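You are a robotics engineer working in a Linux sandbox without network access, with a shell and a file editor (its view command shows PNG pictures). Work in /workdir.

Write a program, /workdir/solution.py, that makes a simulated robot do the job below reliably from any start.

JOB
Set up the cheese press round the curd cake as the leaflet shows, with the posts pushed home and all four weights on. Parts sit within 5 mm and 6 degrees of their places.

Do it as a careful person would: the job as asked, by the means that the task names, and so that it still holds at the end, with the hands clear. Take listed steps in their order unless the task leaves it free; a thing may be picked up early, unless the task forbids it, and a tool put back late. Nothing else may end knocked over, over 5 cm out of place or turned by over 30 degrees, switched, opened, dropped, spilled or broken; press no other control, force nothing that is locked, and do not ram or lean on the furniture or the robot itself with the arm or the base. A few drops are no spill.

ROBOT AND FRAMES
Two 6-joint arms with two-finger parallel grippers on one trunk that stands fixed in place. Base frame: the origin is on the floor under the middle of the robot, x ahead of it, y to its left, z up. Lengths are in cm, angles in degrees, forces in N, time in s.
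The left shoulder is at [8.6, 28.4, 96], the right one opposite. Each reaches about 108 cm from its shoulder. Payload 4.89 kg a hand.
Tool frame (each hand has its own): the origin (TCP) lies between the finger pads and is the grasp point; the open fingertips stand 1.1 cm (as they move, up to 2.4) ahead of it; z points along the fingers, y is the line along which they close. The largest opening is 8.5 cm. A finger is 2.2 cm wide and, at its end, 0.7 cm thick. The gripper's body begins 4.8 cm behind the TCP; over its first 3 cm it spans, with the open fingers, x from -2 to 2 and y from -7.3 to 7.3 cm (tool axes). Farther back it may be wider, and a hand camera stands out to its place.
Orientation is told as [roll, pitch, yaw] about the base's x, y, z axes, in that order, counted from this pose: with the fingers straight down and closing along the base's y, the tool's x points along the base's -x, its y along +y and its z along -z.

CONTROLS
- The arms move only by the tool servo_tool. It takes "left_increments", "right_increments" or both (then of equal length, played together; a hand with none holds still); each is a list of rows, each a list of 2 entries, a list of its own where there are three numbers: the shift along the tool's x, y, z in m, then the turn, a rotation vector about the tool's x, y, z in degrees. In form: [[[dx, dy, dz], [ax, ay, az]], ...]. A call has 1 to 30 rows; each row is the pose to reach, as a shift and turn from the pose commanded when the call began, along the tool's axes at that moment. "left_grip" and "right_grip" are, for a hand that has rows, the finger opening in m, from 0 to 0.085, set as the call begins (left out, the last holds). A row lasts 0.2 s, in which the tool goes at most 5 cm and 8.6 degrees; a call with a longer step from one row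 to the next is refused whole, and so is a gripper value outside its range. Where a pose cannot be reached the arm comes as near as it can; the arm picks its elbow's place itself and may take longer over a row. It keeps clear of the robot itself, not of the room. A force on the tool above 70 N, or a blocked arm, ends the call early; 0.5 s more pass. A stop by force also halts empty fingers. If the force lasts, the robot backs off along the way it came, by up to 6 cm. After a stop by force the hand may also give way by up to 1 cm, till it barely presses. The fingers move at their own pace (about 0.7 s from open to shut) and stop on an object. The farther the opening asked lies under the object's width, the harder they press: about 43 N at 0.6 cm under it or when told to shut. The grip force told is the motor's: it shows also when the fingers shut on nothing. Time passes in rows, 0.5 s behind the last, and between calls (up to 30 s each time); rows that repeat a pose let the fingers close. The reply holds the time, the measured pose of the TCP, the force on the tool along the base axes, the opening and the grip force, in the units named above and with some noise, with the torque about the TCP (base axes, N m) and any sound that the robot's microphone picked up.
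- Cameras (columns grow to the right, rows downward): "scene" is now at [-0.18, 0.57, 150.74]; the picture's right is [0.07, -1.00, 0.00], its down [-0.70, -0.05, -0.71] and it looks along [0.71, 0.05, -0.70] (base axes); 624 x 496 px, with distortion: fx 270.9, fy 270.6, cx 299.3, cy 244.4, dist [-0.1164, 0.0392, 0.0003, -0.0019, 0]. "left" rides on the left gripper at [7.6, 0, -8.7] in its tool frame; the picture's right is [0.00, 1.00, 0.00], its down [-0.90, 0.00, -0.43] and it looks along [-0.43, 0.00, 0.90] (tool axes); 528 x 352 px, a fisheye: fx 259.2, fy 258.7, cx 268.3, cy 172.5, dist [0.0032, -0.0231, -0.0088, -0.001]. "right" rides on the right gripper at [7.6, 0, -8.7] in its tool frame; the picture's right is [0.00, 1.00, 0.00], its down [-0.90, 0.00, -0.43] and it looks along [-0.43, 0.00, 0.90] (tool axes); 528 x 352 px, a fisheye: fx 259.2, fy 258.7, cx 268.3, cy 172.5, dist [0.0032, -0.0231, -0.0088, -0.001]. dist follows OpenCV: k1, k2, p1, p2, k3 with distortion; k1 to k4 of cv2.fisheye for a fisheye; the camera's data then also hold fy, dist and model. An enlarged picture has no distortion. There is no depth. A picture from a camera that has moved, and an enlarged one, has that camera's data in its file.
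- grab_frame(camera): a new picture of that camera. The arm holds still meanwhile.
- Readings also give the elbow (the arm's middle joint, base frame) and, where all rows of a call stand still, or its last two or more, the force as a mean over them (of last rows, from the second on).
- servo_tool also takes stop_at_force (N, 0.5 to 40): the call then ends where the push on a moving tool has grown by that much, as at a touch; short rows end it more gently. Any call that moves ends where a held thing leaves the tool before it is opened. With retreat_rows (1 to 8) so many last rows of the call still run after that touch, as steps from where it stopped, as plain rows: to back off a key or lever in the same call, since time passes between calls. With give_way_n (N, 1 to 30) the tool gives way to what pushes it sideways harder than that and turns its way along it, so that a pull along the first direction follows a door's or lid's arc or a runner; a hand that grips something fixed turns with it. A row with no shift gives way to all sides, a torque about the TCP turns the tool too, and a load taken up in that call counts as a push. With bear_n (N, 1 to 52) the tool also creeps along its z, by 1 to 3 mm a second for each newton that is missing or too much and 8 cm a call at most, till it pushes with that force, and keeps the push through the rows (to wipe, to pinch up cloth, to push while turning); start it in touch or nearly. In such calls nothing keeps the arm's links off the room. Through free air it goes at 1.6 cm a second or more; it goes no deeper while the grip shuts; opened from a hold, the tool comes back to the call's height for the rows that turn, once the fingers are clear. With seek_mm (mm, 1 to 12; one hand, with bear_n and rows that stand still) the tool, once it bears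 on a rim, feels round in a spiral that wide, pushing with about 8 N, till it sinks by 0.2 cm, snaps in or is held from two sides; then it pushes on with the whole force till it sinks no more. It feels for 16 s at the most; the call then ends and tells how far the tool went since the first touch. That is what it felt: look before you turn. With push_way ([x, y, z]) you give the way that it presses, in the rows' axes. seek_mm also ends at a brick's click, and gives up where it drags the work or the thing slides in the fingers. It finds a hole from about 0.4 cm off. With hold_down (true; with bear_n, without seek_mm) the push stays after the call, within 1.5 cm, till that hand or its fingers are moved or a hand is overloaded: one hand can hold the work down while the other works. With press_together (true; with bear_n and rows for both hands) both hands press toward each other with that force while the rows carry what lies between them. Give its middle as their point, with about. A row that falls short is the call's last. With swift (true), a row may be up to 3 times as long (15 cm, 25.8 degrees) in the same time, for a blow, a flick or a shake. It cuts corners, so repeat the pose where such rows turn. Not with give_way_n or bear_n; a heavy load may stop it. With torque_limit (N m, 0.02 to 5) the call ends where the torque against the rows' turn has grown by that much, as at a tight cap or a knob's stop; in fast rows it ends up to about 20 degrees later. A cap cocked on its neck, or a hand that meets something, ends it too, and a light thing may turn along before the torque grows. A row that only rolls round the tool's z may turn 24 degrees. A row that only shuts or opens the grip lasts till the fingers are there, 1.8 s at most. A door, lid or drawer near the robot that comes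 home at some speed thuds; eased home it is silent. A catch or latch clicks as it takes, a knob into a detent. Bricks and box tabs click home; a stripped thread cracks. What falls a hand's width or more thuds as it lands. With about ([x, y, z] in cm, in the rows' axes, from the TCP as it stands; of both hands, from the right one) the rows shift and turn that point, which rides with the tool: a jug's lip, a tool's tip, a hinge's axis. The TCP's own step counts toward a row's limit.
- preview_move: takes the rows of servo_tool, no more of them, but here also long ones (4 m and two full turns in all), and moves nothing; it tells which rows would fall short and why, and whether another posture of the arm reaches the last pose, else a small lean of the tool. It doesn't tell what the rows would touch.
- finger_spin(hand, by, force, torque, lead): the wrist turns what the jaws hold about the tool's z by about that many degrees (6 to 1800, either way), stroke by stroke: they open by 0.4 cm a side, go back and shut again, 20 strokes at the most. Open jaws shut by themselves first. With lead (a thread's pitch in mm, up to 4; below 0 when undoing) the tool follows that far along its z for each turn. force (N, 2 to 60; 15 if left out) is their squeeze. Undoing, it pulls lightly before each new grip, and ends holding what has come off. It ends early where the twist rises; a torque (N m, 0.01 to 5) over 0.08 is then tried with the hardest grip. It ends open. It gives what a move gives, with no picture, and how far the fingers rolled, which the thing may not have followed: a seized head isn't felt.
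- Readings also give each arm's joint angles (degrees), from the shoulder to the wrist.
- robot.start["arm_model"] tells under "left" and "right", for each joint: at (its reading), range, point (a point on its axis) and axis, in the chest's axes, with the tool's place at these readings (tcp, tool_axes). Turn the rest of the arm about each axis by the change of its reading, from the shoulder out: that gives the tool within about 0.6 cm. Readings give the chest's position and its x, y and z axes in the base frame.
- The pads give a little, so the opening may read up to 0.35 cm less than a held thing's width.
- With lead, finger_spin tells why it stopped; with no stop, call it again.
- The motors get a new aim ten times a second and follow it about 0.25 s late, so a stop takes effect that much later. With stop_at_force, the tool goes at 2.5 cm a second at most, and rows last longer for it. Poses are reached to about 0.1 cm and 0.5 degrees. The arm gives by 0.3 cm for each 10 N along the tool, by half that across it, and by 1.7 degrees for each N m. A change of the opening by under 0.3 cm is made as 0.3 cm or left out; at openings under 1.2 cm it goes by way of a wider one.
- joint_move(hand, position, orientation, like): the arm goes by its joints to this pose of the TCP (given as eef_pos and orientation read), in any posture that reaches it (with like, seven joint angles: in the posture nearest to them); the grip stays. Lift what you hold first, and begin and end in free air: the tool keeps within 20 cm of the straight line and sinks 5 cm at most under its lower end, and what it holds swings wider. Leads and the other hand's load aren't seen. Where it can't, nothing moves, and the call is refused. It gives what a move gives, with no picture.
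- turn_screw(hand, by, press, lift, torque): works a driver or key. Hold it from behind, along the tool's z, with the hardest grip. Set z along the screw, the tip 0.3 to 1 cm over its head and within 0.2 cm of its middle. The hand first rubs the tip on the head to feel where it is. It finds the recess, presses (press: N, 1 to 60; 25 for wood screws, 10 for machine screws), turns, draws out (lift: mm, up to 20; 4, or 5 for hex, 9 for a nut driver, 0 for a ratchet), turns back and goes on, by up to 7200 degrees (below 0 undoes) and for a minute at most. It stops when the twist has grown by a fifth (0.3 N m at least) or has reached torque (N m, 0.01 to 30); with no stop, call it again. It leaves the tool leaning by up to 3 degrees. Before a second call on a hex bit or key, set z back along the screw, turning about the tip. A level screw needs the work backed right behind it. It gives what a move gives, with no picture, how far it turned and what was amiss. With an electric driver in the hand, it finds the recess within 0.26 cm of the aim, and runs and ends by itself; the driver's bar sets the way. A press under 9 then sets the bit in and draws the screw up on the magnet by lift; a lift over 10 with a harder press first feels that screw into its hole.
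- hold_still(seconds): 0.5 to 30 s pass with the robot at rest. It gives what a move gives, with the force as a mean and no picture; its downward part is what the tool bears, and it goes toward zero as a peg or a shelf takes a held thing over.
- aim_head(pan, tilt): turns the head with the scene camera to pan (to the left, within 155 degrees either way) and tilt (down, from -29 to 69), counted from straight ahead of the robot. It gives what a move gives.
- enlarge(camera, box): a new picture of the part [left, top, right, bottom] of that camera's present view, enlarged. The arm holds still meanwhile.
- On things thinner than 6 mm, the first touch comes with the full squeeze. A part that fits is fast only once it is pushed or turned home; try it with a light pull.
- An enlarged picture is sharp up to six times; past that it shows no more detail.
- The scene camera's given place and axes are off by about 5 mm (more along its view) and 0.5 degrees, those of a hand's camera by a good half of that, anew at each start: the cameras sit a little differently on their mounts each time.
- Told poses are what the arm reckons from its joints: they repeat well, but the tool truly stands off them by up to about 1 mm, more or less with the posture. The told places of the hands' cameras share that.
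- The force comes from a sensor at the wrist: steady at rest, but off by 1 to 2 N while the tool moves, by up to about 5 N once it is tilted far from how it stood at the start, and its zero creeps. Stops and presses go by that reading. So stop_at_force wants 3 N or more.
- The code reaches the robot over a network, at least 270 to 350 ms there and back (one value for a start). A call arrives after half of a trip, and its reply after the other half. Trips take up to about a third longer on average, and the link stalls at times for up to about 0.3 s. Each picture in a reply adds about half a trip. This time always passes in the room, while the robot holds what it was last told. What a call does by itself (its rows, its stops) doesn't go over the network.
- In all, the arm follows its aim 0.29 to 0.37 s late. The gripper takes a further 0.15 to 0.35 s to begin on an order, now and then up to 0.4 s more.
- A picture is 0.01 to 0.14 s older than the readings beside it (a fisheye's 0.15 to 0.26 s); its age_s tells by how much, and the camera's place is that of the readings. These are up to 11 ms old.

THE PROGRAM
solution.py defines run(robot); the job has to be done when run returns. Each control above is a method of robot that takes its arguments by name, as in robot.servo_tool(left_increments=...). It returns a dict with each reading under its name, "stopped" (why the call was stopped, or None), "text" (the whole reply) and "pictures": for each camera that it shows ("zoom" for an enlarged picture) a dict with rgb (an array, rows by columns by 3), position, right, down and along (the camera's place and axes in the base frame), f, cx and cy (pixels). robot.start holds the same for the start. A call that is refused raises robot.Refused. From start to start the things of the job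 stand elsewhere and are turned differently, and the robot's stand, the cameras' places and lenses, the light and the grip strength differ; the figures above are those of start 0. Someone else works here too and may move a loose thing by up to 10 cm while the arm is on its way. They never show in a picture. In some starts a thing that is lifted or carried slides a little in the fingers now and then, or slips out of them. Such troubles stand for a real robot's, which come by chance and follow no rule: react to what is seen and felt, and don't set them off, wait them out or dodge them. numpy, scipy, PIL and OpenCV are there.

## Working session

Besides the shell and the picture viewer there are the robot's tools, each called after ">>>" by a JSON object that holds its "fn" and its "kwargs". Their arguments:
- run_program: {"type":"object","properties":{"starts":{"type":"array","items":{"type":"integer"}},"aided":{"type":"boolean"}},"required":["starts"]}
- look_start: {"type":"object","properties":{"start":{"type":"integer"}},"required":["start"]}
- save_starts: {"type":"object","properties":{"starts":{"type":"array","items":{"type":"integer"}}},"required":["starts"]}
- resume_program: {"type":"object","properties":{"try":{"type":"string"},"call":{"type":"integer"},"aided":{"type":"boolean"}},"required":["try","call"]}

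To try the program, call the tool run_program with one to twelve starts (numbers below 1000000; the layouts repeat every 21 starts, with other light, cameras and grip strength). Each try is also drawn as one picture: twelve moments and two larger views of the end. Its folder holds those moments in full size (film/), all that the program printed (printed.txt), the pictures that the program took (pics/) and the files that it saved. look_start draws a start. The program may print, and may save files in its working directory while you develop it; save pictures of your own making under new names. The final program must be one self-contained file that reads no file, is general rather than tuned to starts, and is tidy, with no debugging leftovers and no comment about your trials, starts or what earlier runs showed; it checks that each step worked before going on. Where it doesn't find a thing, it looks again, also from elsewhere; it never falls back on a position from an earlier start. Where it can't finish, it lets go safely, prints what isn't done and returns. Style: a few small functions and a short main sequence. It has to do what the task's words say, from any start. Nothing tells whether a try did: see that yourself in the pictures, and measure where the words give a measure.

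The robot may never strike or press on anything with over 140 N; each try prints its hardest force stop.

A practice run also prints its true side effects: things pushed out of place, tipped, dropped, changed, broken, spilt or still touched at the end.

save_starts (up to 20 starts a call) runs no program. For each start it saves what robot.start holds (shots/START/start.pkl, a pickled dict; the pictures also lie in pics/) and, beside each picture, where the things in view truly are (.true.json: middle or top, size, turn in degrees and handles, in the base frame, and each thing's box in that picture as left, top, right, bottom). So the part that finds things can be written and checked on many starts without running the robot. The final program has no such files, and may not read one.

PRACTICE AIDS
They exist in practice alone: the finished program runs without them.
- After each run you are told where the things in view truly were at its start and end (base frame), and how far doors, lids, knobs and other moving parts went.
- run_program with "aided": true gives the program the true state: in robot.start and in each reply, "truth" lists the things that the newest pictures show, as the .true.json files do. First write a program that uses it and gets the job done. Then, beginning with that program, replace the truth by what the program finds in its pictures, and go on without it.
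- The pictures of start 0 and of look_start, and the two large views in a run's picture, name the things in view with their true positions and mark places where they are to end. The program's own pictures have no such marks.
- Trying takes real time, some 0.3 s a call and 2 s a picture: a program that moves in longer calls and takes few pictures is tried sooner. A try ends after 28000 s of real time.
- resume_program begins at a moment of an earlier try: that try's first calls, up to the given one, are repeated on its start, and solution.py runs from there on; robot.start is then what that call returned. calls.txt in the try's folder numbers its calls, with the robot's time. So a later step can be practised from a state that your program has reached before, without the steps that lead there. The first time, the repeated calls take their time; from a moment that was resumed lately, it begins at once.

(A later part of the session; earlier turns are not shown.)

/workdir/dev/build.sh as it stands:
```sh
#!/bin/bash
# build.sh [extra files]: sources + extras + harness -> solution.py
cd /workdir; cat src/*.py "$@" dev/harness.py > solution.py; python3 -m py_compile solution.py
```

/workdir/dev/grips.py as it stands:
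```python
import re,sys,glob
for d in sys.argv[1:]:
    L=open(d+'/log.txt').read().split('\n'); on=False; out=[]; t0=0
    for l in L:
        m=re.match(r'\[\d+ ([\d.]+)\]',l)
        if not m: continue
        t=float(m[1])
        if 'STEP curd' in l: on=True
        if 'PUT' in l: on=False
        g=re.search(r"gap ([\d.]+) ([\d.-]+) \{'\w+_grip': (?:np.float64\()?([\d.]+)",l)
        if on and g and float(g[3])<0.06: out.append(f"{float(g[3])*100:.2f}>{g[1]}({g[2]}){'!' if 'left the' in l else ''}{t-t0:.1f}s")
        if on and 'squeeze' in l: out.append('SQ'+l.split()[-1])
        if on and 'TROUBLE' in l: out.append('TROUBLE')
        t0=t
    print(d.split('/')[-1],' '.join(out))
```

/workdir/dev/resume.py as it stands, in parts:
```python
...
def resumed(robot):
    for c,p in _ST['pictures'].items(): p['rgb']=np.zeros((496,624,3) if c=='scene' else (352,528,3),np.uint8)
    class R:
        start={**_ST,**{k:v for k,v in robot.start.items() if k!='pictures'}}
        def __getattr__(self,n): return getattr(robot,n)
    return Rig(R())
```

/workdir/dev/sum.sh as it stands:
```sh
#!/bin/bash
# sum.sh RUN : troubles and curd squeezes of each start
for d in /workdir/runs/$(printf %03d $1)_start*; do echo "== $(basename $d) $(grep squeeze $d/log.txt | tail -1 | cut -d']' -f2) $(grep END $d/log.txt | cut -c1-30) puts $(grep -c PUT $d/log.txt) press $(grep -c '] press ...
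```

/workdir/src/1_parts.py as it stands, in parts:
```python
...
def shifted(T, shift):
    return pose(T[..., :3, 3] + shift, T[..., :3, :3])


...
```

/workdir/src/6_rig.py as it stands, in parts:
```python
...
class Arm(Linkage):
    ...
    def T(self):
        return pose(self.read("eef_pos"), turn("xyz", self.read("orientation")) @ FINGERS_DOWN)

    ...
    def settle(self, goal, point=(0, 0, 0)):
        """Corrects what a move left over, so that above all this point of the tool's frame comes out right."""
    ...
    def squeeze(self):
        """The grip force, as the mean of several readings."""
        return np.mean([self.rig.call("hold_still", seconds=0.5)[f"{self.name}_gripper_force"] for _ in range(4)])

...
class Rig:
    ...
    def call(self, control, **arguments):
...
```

```bash
cd /workdir; python3 dev/grips.py runs/062_* | cut -c1-260; dev/sum.sh 62; awk '/STEP curd/,/SEATED curd/' runs/062_start45/log.txt | grep -v "   look" | cut -c1-190 | head -70; grep -h "press curd" runs/062_*/log.txt | cut -c1-110
```

```text
062_start42 5.70>5.72(0.0)2.1s 5.22>5.29(1.0)2.0s 5.04>5.05(2.0)4.7s SQ2.1
062_start43 5.70>5.73(0.0)2.1s 5.22>5.29(1.0)2.1s 5.04>5.04(1.7)4.7s SQ1.85
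062_start44 5.70>5.72(0.4)2.0s 5.22>5.24(0.7)2.1s 4.99>5.04(2.6)4.9s SQ2.3
062_start45 5.70>5.73(0.1)2.5s 5.22>5.28(1.0)1.8s 5.03>5.06(2.5)4.8s SQ2.12 5.70>5.7(0.0)2.0s 5.22>5.18(1.4)1.8s 4.93>4.86(3.3)4.8s SQ2.85
062_start46 5.70>5.72(0.0)2.0s 5.22>5.27(1.4)1.9s 5.02>5.08(2.1)4.6s SQ2.12 5.70>5.76(0.1)2.1s 5.22>4.91(12.3)2.7s 5.02>5.08(1.7)4.9s SQ1.82 5.70>5.69(0.0)2.0s 5.22>5.27(1.0)2.0s 4.99>5.04(1.9)4.7s SQ2.02
062_start47 5.70>5.72(0.1)1.9s 5.22>5.28(1.0)2.0s 5.03>5.04(2.2)4.9s SQ1.93
062_start48 5.70>5.69(0.0)2.7s 5.22>6.24(0.0)!2.2s 5.01>4.99(1.7)4.9s SQ1.58
062_start49 5.70>5.72(0.0)2.4s 5.22>5.24(0.9)1.9s 4.99>5.0(1.5)4.5s SQ1.58
== 062_start42  squeeze 5.05 2.1 [605 1312.6] END cpu 100.11606 puts 14 press 42
[37 115.5] sought {'least': 0.7} [('leaflet', [109.6, 11.0, 87.3], 58, 0.79), ('post', [79.0, 42.0, 84.4], 0, 0.93), ('post', [74.1, 45.5, 84.4], 0, 0
== 062_start43  squeeze 5.04 1.85 [598 1364.7] END cpu 97.888546 puts 14 press 42
[37 117.5] sought {'least': 0.7} [('leaflet', [113.6, -0.1, 87.5], 58, 0.78), ('post', [83.7, 38.9, 84.4], 0, 0.94), ('post', [89.7, 39.1, 84.4], 0, 0
== 062_start44  squeeze 3.83 0.02 [782 1898.6] END cpu 114.04055 puts 16 press 42
[37 117.5] sought {'least': 0.7} [('leaflet', [114.5, 2.0, 87.2], 59, 0.79), ('post', [93.3, 44.9, 84.2], 0, 0.93), ('post', [89.9, 37.2, 84.2], 0, 0.
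[215 504.0] TROUBLE the left arm  7 (left hand): the held thing left the tool
[262 636.5] sought heights [('block', [76.5, -15.1, 76.3], 0, 0.96)] MISSING [] 2
[524 1225.5] TROUBLE the left arm  10 (left hand): the held thing left the tool
[572 1365.6] sought heights [('large weight', [72.3, -18.1, 75.2], 0, 0.96)] MISSING [] 7
[698 1670.0] TROUBLE the right arm  16 (right hand): the held thing left the tool
[746 1809.9] sought heights [('small weight', [86.4, -16.5, 74.8], 0, 0.95)] MISSING [] 8
== 062_start45  squeeze 4.86 2.85 [654 1453.9] END cpu 112.40539 puts 16 press 45
[37 113.5] sought {'least': 0.7} [('leaflet', [111.3, -1.4, 87.3], 58, 0.79), ('post', [75.2, 49.2, 84.4], 0, 0.93), ('post', [81.1, 48.0, 84.4], 0, 0
[98 253.6] TROUBLE the curd is not seen in the hand
== 062_start46  squeeze 5.04 2.02 [612 1334.5] END cpu 93.475469 puts 14 press 42
[37 119.1] sought {'least': 0.7} [('leaflet', [114.5, -0.8, 87.2], 58, 0.8), ('post', [83.3, 31.1, 84.3], 0, 0.95), ('post', [89.2, 29.9, 84.3], 0, 0.
== 062_start47  squeeze 5.04 1.93 [646 1438.9] END cpu 93.150234 puts 15 press 44
[37 116.0] sought {'least': 0.7} [('leaflet', [120.4, -7.4, 87.4], 56, 0.81), ('post', [84.4, 41.7, 84.5], 0, 0.93), ('post', [89.9, 39.4, 84.5], 0, 0
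== 062_start48  squeeze 8.5 0.02 [650 1542.6] END cpu 122.94547 puts 14 press 42
[37 124.5] sought {'least': 0.7} [('leaflet', [107.0, -22.6, 86.8], 57, 0.7), ('post', [90.4, 30.2, 84.3], 0, 0.93), ('post', [86.9, 25.4, 84.3], 0, 0
[137 356.2] TROUBLE the left arm  9 (left hand): the held thing left the tool
[184 487.2] sought heights [('mould', [76.0, 13.3, 77.7], 0, 0.89)] MISSING [] 20
== 062_start49  squeeze 5.0 1.58 [593 1285.8] END cpu 91.011617 puts 14 press 42
[37 113.0] sought {'least': 0.7} [('leaflet', [115.7, -10.7, 87.4], 59, 0.8), ('post', [80.7, 23.8, 84.3], 0, 0.95), ('post', [80.0, 29.7, 84.3], 0, 0
[78 212.2] STEP curd [78.37 32.11 74.06] left 39 
[79 219.9]    . l 16 [44.02, 47.99, 111.98] [-0.1, 0.0, -129.1] F [-0.2, -0.2, -0.3] gap 8.51 0.2  
[80 221.8]    . l 3 [44.02, 47.98, 111.99] [-0.1, 0.0, -129.1] F [-0.14, -0.12, -0.17] gap 7.33 0.0 {'left_grip': 0.073} 
[81 225.8]    . l 15 [77.78, 31.76, 85.05] [0.0, 40.2, -156.0] F [-1.9, 0.4, 0.4] gap 7.33 0.1  
[82 225.8] close_look curd [ 0.07 -0.01  0.01] curd ev81
[83 227.8]    . l 2 [77.9, 31.88, 85.05] [0.0, 40.2, -156.0] F [-2.0, 0.3, 0.4] gap 7.33 0.1  
[84 232.3]    . l 18 [77.91, 31.91, 78.08] [0.1, 40.2, -156.0] F [-1.3, 1.1, 0.9] gap 7.33 0.0 {'stop_at_force': 6} 
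[85 232.3] close_look curd [0.02 0.04 0.  ] curd ev77
[86 234.8]    . l 3 [77.9, 31.91, 78.07] [0.0, 40.2, -156.0] F [-1.24, 0.88, 0.94] gap 5.73 0.1 {'left_grip': 0.056999999999999995} 
[87 236.6]    . l 3 [77.89, 31.91, 78.1] [0.0, 40.2, -156.0] F [-1.51, 0.67, 1.47] gap 5.28 1.0 {'left_grip': np.float64(0.05225)} 
[89 241.4]    . l 3 [77.87, 31.92, 78.12] [0.0, 40.2, -156.0] F [-1.44, 0.76, 1.31] gap 5.06 2.5 {'left_grip': 0.050300000000000004} 
[93 246.8] squeeze 4.99 2.12
[94 250.2]    . l 9 [77.94, 31.9, 85.01] [0.0, 40.2, -156.0] F [-1.6, 0.5, 0.1] gap 4.99 1.7  
[94 250.2] PUT Seat [86.73  8.56 77.94]
[95 253.6]    . l 12 [86.12, 8.42, 88.95] [-0.1, 38.8, -167.9] F [-1.1, 0.8, -1.0] gap 4.99 1.2  
[98 253.6] press curd [-0.05 -0.02 -0.48] lean [ 0.27 -0.19] 0.56 [(0.94, 51), (0.38, 58)] curd ev61 off [-0.12 -0.08]
[98 253.6] TROUBLE the curd is not seen in the hand
[99 260.5]    . l 15 [86.11, 8.48, 95.95] [-0.1, 38.8, -167.9] F [-1.0, 0.6, -1.3] gap 4.99 1.4 {'stop_at_force': 15} 
[104 260.5] PUT Spot [98.    0.   74.01]
[105 277.4]    . l 9 [97.52, 0.02, 85.13] [0.2, 39.2, 174.3] F [-0.7, 0.2, -0.5] gap 4.99 1.5  
[108 277.4] press curd [-0.03 -0.   -1.52] lean [-2.78 -1.06] 0.87 [(0.93, 54), (0.97, 66), (1.0, 27)] curd ev87 off [11.33 -8.64]
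[109 282.1]    . l 3 [97.77, 0.12, 81.82] [1.9, 36.6, 174.9] F [-0.3, 0.0, -0.6] gap 4.99 1.5  
[110 283.4]    . l 2 [97.76, 0.23, 81.9] [1.9, 36.7, 174.9] F [-0.2, -0.4, -0.6] gap 4.99 2.2  
[113 283.4] press curd [-0.07 -0.09 -1.47] lean [-1.32  0.77] 0.85 [(0.96, 54), (0.88, 68), (1.0, 32)] curd ev89 off [11.35 -8.59]
[114 287.8]    . l 2 [97.82, 0.13, 81.86] [1.2, 35.3, 175.2] F [-0.7, 0.2, -0.3] gap 4.99 1.9  
[115 292.5]    . l 17 [97.9, 0.09, 79.57] [1.2, 35.3, 175.2] F [-0.4, 0.1, 1.0] gap 4.99 1.2 {'stop_at_force': 4} ["stopped in row 17 (left hand): the force on the tool changed by as much as
[116 294.4]    . l 3 [97.9, 0.09, 79.57] [1.2, 35.3, 175.2] F [-0.51, 0.28, 0.9] gap 6.59 0.1 {'left_grip': 0.066} 
[117 297.2]    . l 9 [97.87, 0.09, 86.61] [1.2, 35.3, 175.2] F [-0.9, 0.2, -0.4] gap 6.59 0.1  
[118 302.8]    . l 23 [44.1, 48.0, 112.1] [-0.1, 0.0, -139.6] F [-0.3, -0.1, -0.3] gap 6.59 0.1  
[119 304.8]    . l 3 [44.11, 47.97, 112.17] [-0.1, 0.0, -139.6] F [-0.2, 0.14, -0.46] gap 8.48 0.1 {'left_grip': 0.085} 
[120 308.1]    . l 12 [44.0, 48.05, 111.98] [0.0, 0.0, -78.5] F [-0.5, -0.5, 0.1] gap 8.48 0.0  
[121 311.3]    . l 11 [44.01, 48.03, 111.98] [0.2, -44.7, -43.0] F [0.2, 0.1, 0.4] gap 8.48 0.1  
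[122 312.9]    . r 3 [43.98, -48.06, 112.0] [-0.6, -45.0, 53.8] F [1.78, -4.24, 0.98] gap 8.51 0.1 {'right_grip': 0.085} 
[127 312.9] STEP curd [98.04 -0.09 74.01] left 39 
[128 320.6]    . l 17 [44.0, 47.97, 112.04] [-0.3, 0.1, 50.8] F [-0.2, -0.3, 0.0] gap 8.48 0.1  
[129 325.8]    . l 21 [44.01, 47.99, 112.01] [0.2, 0.0, -180.0] F [-0.2, 0.1, 0.6] gap 8.48 0.1  
[130 327.7]    . l 3 [44.01, 47.99, 112.01] [0.2, 0.0, 180.0] F [-0.5, 0.0, 0.39] gap 7.3 0.1 {'left_grip': 0.073} 
[131 333.3]    . l 23 [97.55, 0.23, 84.79] [0.3, 38.8, 132.6] F [0.1, -0.1, -0.1] gap 7.3 0.0  
[132 333.3] close_look curd [0.13 0.06 0.01] curd ev81
[133 335.2]    . l 2 [97.81, 0.34, 85.04] [0.3, 38.8, 132.6] F [0.2, -0.3, -0.2] gap 7.3 0.0  
[134 339.8]    . l 18 [97.82, 0.36, 78.05] [0.2, 38.9, 132.6] F [0.4, 0.4, 0.5] gap 7.3 0.1 {'stop_at_force': 6} 
[135 339.8] close_look curd [-0.01  0.   -0.02] curd ev80
[136 341.8]    . l 2 [97.94, 0.34, 78.02] [-0.1, 37.7, 132.4] F [0.3, 0.2, 0.2] gap 7.3 0.0  
[137 343.1]    . l 2 [97.84, 0.24, 78.05] [-0.2, 37.8, 132.4] F [0.9, 0.1, 0.5] gap 7.3 0.1  
[138 345.1]    . l 3 [97.86, 0.22, 77.95] [-0.1, 37.8, 132.4] F [0.69, -0.31, 0.53] gap 5.7 0.0 {'left_grip': 0.056999999999999995} 
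[139 346.9]    . l 3 [97.85, 0.22, 77.98] [-0.1, 37.8, 132.4] F [0.38, -0.44, 0.75] gap 5.18 1.4 {'left_grip': np.float64(0.05225)} 
[141 351.7]    . l 3 [97.84, 0.26, 78.0] [-0.1, 37.8, 132.4] F [0.49, -0.49, 0.93] gap 4.86 3.3 {'left_grip': 0.0493} 
[145 357.1] squeeze 4.86 2.85
[146 359.9]    . l 9 [97.89, 0.17, 84.99] [-0.1, 37.8, 132.4] F [0.7, -0.2, -0.6] gap 4.86 2.7  
[146 359.9] PUT Seat [86.75  8.56 77.95]
[147 362.6]    . l 9 [86.35, 8.83, 89.01] [-0.3, 39.1, 137.8] F [0.7, -0.4, -0.8] gap 4.83 2.3  
[150 362.6] press curd [ 0.   -0.16 -1.02] lean [-2.43  3.22] 0.88 [(0.88, 51), (0.99, 73), (1.0, 51)] curd ev91 off [ 0.09 -0.2 ]
[151 367.9]    . l 3 [86.53, 8.76, 85.09] [-0.9, 34.9, 137.8] F [0.4, 0.0, -0.5] gap 4.86 2.2  
[154 367.9] press curd [ 0.01 -0.2  -1.26] lean [-1.21  1.62] 0.91 [(1.0, 53), (1.0, 73), (0.96, 52)] curd ev90 off [ 0.08 -0.08]
[155 373.0]    . l 2 [86.52, 8.65, 85.44] [-1.5, 33.2, 137.5] F [-0.1, -0.2, -1.4] gap 4.83 2.5  
[156 374.4]    . l 2 [86.67, 8.77, 85.3] [-1.5, 33.2, 137.5] F [-0.1, -0.2, -1.8] gap 4.83 2.2  
[157 375.8]    . l 2 [86.58, 8.62, 85.45] [-1.5, 33.2, 137.5] F [-0.3, 0.2, -1.3] gap 4.83 1.9  
[158 377.1]    . l 2 [86.61, 8.73, 85.35] [-1.5, 33.2, 137.5] F [-0.1, -0.4, -1.0] gap 4.83 2.0  
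[159 381.7]    . l 16 [86.6, 8.7, 83.27] [-1.4, 33.2, 137.5] F [0.5, -0.3, 0.8] gap 4.86 2.6 {'stop_at_force': 4} ["stopped in row 16 (left hand): the force on the tool changed by as much as
[160 383.8]    . l 3 [86.6, 8.69, 83.28] [-1.4, 33.2, 137.5] F [0.26, -0.43, 0.28] gap 6.66 0.0 {'left_grip': 0.066} 
[161 386.6]    . l 9 [86.6, 8.69, 90.21] [-1.4, 33.2, 137.5] F [0.1, -0.3, -0.9] gap 6.66 0.1  
[164 386.6] press curd [0.01 0.03 0.04] lean [-0.18  0.17] 0.93 [(1.0, 64), (0.96, 78), (1.0, 94)] curd ev93 off [0.07 0.02]
[164 386.6] SEATED curd [0.01 0.05 0.04] 0.2
[104 270.6] press curd [ 0.02  0.05 -0.14] lean [ 0.08 -0.19] 0.72 [(1.0, 54), (1.0, 40), (0.04, 23)] curd ev7
[108 275.8] press curd [ 0.02  0.05 -0.14] lean [ 0.1 -0.2] 0.83 [(0.98, 55), (1.0, 37), (0.77, 26)] curd ev86
[114 286.6] press curd [-0.07 -0.04  0.03] lean [-0.04 -0.18] 0.86 [(1.0, 64), (0.91, 75)] curd ev86 off [-0.0
[108 285.4] press curd [-0.02 -0.05 -0.37] lean [-0.09  0.13] 0.85 [(0.92, 50), (1.0, 60)] curd ev86 off [ 0.0
[112 289.7] press curd [-0.04 -0.03 -0.33] lean [-0.07  0.14] 0.85 [(0.94, 50), (1.0, 58)] curd ev87 off [0.01
[118 301.2] press curd [0.06 0.01 0.07] lean [0.06 0.18] 0.89 [(1.0, 64), (0.96, 80)] curd ev91 off [0.07 0.05
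[104 281.9] press curd [-0.01  0.08 -0.16] lean [0.07 0.09] 0.85 [(0.93, 55), (0.98, 61)] curd ev85 off [0.04 
[108 286.5] press curd [-0.07  0.06 -0.15] lean [-0.01  0.17] 0.85 [(0.94, 53), (1.0, 55)] curd ev87 off [0.01
[115 300.4] press curd [ 0.   -0.01  0.07] lean [0.04 0.21] 0.89 [(1.0, 64), (0.98, 81)] curd ev89 off [ 0.12 
[98 253.6] press curd [-0.05 -0.02 -0.48] lean [ 0.27 -0.19] 0.56 [(0.94, 51), (0.38, 58)] curd ev61 off [-0.1
[108 277.4] press curd [-0.03 -0.   -1.52] lean [-2.78 -1.06] 0.87 [(0.93, 54), (0.97, 66), (1.0, 27)] curd ev
[113 283.4] press curd [-0.07 -0.09 -1.47] lean [-1.32  0.77] 0.85 [(0.96, 54), (0.88, 68), (1.0, 32)] curd ev
[150 362.6] press curd [ 0.   -0.16 -1.02] lean [-2.43  3.22] 0.88 [(0.88, 51), (0.99, 73), (1.0, 51)] curd ev
[154 367.9] press curd [ 0.01 -0.2  -1.26] lean [-1.21  1.62] 0.91 [(1.0, 53), (1.0, 73), (0.96, 52)] curd ev9
[164 386.6] press curd [0.01 0.03 0.04] lean [-0.18  0.17] 0.93 [(1.0, 64), (0.96, 78), (1.0, 94)] curd ev93 o
[121 307.5] press curd [ 0.12  0.03 -0.01] lean [-0.02 -0.01] 0.86 [(0.96, 52), (1.0, 51)] curd ev84 off [0.16
[126 313.0] press curd [ 0.08  0.03 -0.07] lean [0.05 0.03] 0.86 [(1.0, 53), (0.98, 48)] curd ev85 off [ 0.06 
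[133 325.4] press curd [ 0.06 -0.02  0.03] lean [-0.06  0.15] 0.9 [(1.0, 64), (0.97, 94)] curd ev90 off [0.12 
[101 269.3] press curd [ 0.06  0.07 -0.06] lean [0.03 0.15] 0.87 [(1.0, 53), (0.98, 52)] curd ev87 off [0.1  0
[105 273.4] press curd [ 0.05  0.06 -0.03] lean [0.02 0.21] 0.87 [(1.0, 53), (1.0, 49)] curd ev86 off [0.01 0.
[111 284.7] press curd [0.03 0.01 0.05] lean [-0.01  0.24] 0.89 [(1.0, 64), (0.96, 94)] curd ev90 off [0.04 0.
[102 286.9] press curd [ 0.16 -0.02 -0.13] lean [-0.02 -0.15] 0.88 [(1.0, 74), (1.0, 46), (0.79, 14)] curd ev8
[107 292.6] press curd [ 0.17  0.03 -0.15] lean [ 0.16 -0.16] 0.86 [(0.9, 73), (1.0, 45), (1.0, 29)] curd ev89
[113 304.2] press curd [-0.03 -0.03  0.05] lean [0.08 0.02] 0.9 [(1.0, 86), (0.98, 89), (0.73, 11)] curd ev91 
[101 258.4] press curd [ 0.02 -0.03 -0.11] lean [-0.18 -0.15] 0.92 [(0.98, 54), (1.0, 75), (0.98, 63)] curd ev
[106 263.7] press curd [ 0.02  0.02 -0.09] lean [-0.07 -0.25] 0.92 [(0.98, 53), (1.0, 75), (1.0, 62)] curd ev9
[112 275.0] press curd [0.   0.03 0.03] lean [-0.04 -0.26] 0.93 [(1.0, 64), (0.98, 94), (1.0, 84)] curd ev93 o
```

```bash
cd /workdir && cat > dev/e12.py <<'EOF'
def run(robot):
    rig=resumed(robot); arm=min(rig.arms,key=lambda a:a.T[2,3]); h=arm.name; T0=arm.T
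    def curd(): return np.array([t['centre'] for t in rig.call('grab_frame',camera=h)['truth'] if t['name']=='curd cake'][0])
    def ask(g,n=3):
        r=rig.call('servo_tool',**{h+'_increments':[[[0,0,0],[0,0,0]]]*n,h+'_grip':g/100})
        f=r[h+'_gripper_force']
        return f"{round(r[h+'_finger_gap']*100)%500}{'!' if r['stopped'] or f>4 else ''}"
    c0=curd(); out=[]
    for k in range(24):
        ask(6.6); arm.settle(shifted(T0,(curd()-c0)*[1,1,0]))
        ask(5.8); o=[ask(5.51)]
        for _ in range(2):
            rig.call('hold_still',seconds=2); o.append(ask(arm.gap-.25))
        out.append('>'.join(o)+f':{arm.squeeze():.1f}')
    print(*out)
    ask(7)
EOF
dev/build.sh dev/resume.py dev/e12.py
```

```text
(no output)
```

>>> {"fn": "resume_program", "kwargs": {"try": "042_start34", "call": 86, "aided": true}}

```text
start 34: the program ran to its end; ended at 778 s after 314 calls; force stops 0; side effects: none; picture: runs/063_start34/film.png
truly, at the start (base frame, cm): press base middle [81.0, 3.2, 76.0], turned -92.0 degrees; whey pan middle [97.8, -1.2, 75.0], turned 54.0 degrees; curd cake middle [91.6, 27.3, 76.9], turned 6.0 degrees; cheese mould middle [69.3, 36.2, 77.7], turned 83.0 degrees; follower middle [69.4, -12.9, 75.8], turned 9.0 degrees; pusher block middle [71.6, 16.4, 76.5], turned 9.0 degrees; top board middle [90.5, -43.9, 80.1], turned 169.0 degrees; large weight middle [79.9, -12.1, 75.4], turned 114.0 degrees; large weight middle [62.8, -21.9, 75.4], turned 5.0 degrees; small weight middle [68.8, -42.3, 75.0], turned -103.0 degrees; small weight middle [77.6, -30.4, 75.0], turned -96.0 degrees; press post middle [84.7, 44.5, 84.4], turned -117.0 degrees; press post middle [90.0, 41.8, 84.4], turned -117.0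 degrees; press post middle [82.0, 39.1, 84.4], turned -117.0 degrees; press post middle [87.3, 36.4, 84.4], turned -117.0 degrees; curd saucer middle [87.0, 22.5, 74.3], turned -78.0 degrees
truly, at the end (base frame, cm): press base middle [81.0, 3.2, 76.0], turned -92.0 degrees; whey pan middle [81.0, 3.2, 78.2], turned 60.0 degrees; curd cake middle [91.9, 28.4, 76.8], turned 13.0 degrees; cheese mould middle [69.3, 36.2, 77.7], turned 83.0 degrees; follower middle [69.4, -12.9, 75.8], turned 9.0 degrees; pusher block middle [71.6, 16.4, 76.5], turned 9.0 degrees; top board middle [90.5, -43.9, 80.1], turned 169.0 degrees; large weight middle [79.9, -12.1, 75.4], turned 114.0 degrees; large weight middle [62.8, -21.9, 75.4], turned 5.0 degrees; small weight middle [68.8, -42.3, 75.0], turned -103.0 degrees; small weight middle [77.6, -30.4, 75.0], turned -96.0 degrees; press post middle [84.7, 44.5, 84.4], turned -117.0 degrees; press post middle [90.0, 41.8, 84.4], turned -117.0 degrees; press post middle [82.0, 39.1, 84.4], turned -117.0 degrees; press post middle [87.3, 36.4, 84.4], turned -117.0 degrees; curd saucer middle [86.9, 22.5, 74.3], turned -77.0 degrees
51>28>5:2.3 54>28>5:1.9 54>28>5:1.6 54>28>5:2.2 54>28>8:1.7 54>21>2:2.0 51>25>2:2.2 51>25>5:2.3 51>28>5:2.0 51>28>5:2.3 54>28>5:2.2 54>28>5:2.0 54>28>5:1.7 54>21>2:2.2 51>25>2:2.1 51>25>5:2.2 54>21>495:2.5 54>21>2:2.5 48>25>2:2.0 51>25>2:2.0 51>25>5:1.9 51>25>2:2.0 51>25>2:1.9 51>25>2:1.9
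```

>>> {"fn": "resume_program", "kwargs": {"try": "050_start153", "call": 137, "aided": true}}

```text
start 153: the program ran to its end; ended at 982 s after 326 calls; force stops 0; side effects: press post is still touched; picture: runs/064_start153/film.png
truly, at the start (base frame, cm): press base middle [86.4, -7.8, 76.0], turned 95.0 degrees; whey pan middle [68.2, 0.4, 75.0], turned -25.0 degrees; curd cake middle [104.2, 7.5, 76.9], turned 108.0 degrees; cheese mould middle [75.8, 12.9, 77.7], turned -159.0 degrees; follower middle [68.1, 32.0, 75.8], turned -26.0 degrees; pusher block middle [66.3, -21.5, 76.5], turned -37.0 degrees; top board middle [82.0, -33.8, 80.1], turned -170.0 degrees; large weight middle [66.0, -31.5, 75.4], turned -166.0 degrees; large weight middle [68.3, -54.2, 75.4], turned 80.0 degrees; small weight middle [76.7, -57.5, 75.0], turned -167.0 degrees; small weight middle [85.7, -56.1, 75.0], turned 165.0 degrees; press post middle [85.6, 33.8, 84.4], turned -126.0 degrees; press post middle [90.4, 30.3, 84.4], turned -126.0 degrees; press post middle [82.0, 29.0, 84.4], turned -126.0 degrees; press post middle [86.9, 25.4, 84.4], turned -126.0 degrees
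truly, at the end (base frame, cm): press base middle [86.4, -7.8, 76.0], turned 95.0 degrees; whey pan middle [86.4, -7.7, 78.2], turned -26.0 degrees; curd cake middle [105.0, 8.9, 76.9], turned 106.0 degrees; cheese mould middle [75.8, 12.9, 77.7], turned -159.0 degrees; follower middle [68.1, 32.0, 75.8], turned -26.0 degrees; pusher block middle [66.3, -21.5, 76.5], turned -37.0 degrees; top board middle [82.0, -33.8, 80.1], turned -170.0 degrees; large weight middle [66.0, -31.5, 75.4], turned -166.0 degrees; large weight middle [68.3, -54.2, 75.4], turned 80.0 degrees; small weight middle [76.7, -57.5, 75.0], turned -167.0 degrees; small weight middle [85.7, -56.1, 75.0], turned 165.0 degrees; press post middle [85.6, 33.8, 84.4], turned -126.0 degrees; press post middle [90.4, 30.3, 84.4], turned -126.0 degrees; press post middle [82.0, 29.0, 84.4], turned -126.0 degrees; press post middle [87.0, 25.8, 84.4], turned -128.0 degrees; curd saucer middle [97.8, 10.4, 74.3], turned -122.0 degrees
52>24>1:1.5 52>24>1:1.5 52>24>1:1.9 49>24>1:1.7 52>24>1:1.6 52>24>1:2.0 52>24>1:1.7 52>24>1:1.8 52>24>1:1.6 52>24>1:1.8 52>24>1:1.7 52>24>7!:1.0 57>29>1:0.7 52>24>496:1.2 49>21>496:1.1 57>29>1:0.9 52>24>1:1.2 49>21>496:1.1 57>29>1:1.0 52>24>496:1.2 49>21>496:1.1 52>29>1:1.1 49>21>496:0.9 57>29>1:1.0
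```

>>> {"fn": "resume_program", "kwargs": {"try": "051_start141", "call": 88, "aided": true}}

```text
start 141: the program ran to its end; ended at 752 s after 301 calls; force stops 0; side effects: none; picture: runs/065_start141/film.png
truly, at the start (base frame, cm): press base middle [89.4, 6.7, 76.0], turned -27.0 degrees; whey pan middle [68.6, 25.0, 75.0], turned -87.0 degrees; curd cake middle [98.4, 41.1, 76.5], turned 4.0 degrees; cheese mould middle [69.8, 38.8, 77.7], turned -162.0 degrees; follower middle [66.2, 14.0, 75.8], turned -110.0 degrees; pusher block middle [71.4, -14.0, 76.5], turned -33.0 degrees; top board middle [89.9, -17.2, 80.1], turned -55.0 degrees; large weight middle [71.6, -3.5, 75.4], turned 101.0 degrees; large weight middle [65.9, -26.7, 75.4], turned -114.0 degrees; small weight middle [97.8, -39.5, 75.0], turned -60.0 degrees; small weight middle [88.4, -36.3, 75.0], turned -135.0 degrees; press post middle [82.9, 46.6, 84.4], turned -87.0 degrees; press post middle [88.9, 46.9, 84.4], turned -87.0 degrees; press post middle [83.2, 40.6, 84.4], turned -87.0 degrees; press post middle [89.2, 40.9, 84.4], turned -87.0 degrees
truly, at the end (base frame, cm): press base middle [89.4, 6.7, 76.0], turned -27.0 degrees; whey pan middle [89.4, 6.6, 78.2], turned -95.0 degrees; curd cake middle [98.4, 40.9, 76.5], turned 8.0 degrees; cheese mould middle [69.8, 38.8, 77.7], turned -162.0 degrees; follower middle [66.2, 14.0, 75.8], turned -110.0 degrees; pusher block middle [71.4, -14.0, 76.5], turned -33.0 degrees; top board middle [89.9, -17.2, 80.1], turned -55.0 degrees; large weight middle [71.6, -3.5, 75.4], turned 101.0 degrees; large weight middle [65.9, -26.7, 75.4], turned -114.0 degrees; small weight middle [97.8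, -39.5, 75.0], turned -60.0 degrees; small weight middle [88.4, -36.3, 75.0], turned -135.0 degrees; press post middle [82.9, 46.6, 84.4], turned -87.0 degrees; press post middle [88.9, 46.9, 84.4], turned -87.0 degrees; press post middle [83.2, 40.6, 84.4], turned -87.0 degrees; press post middle [89.2, 40.9, 84.4], turned -87.0 degrees; post rack middle [86.1, 43.7, 76.2], turned -87.0 degrees
54>40!>26!:1.1 51>15>4!:1.2 47>18>490:1.6 54>29>4:1.1 51>26>0:1.3 47>18>490:1.7 54>29>4:0.8 51>26>0:0.9 47>18>490:1.8 47>18>4!:1.1 51>26>497:0.8 47>18>490:1.7 54>29>0:0.8 51>26>0:1.1 47>26>490:1.9 47>18>4!:1.0 51>26>0:1.1 47>18>490:1.7 54>29>4:1.3 51>26>0:1.3 47>26>490:1.8 47>18>490:1.5 54>29>4:1.0 51>26>0:1.4
```

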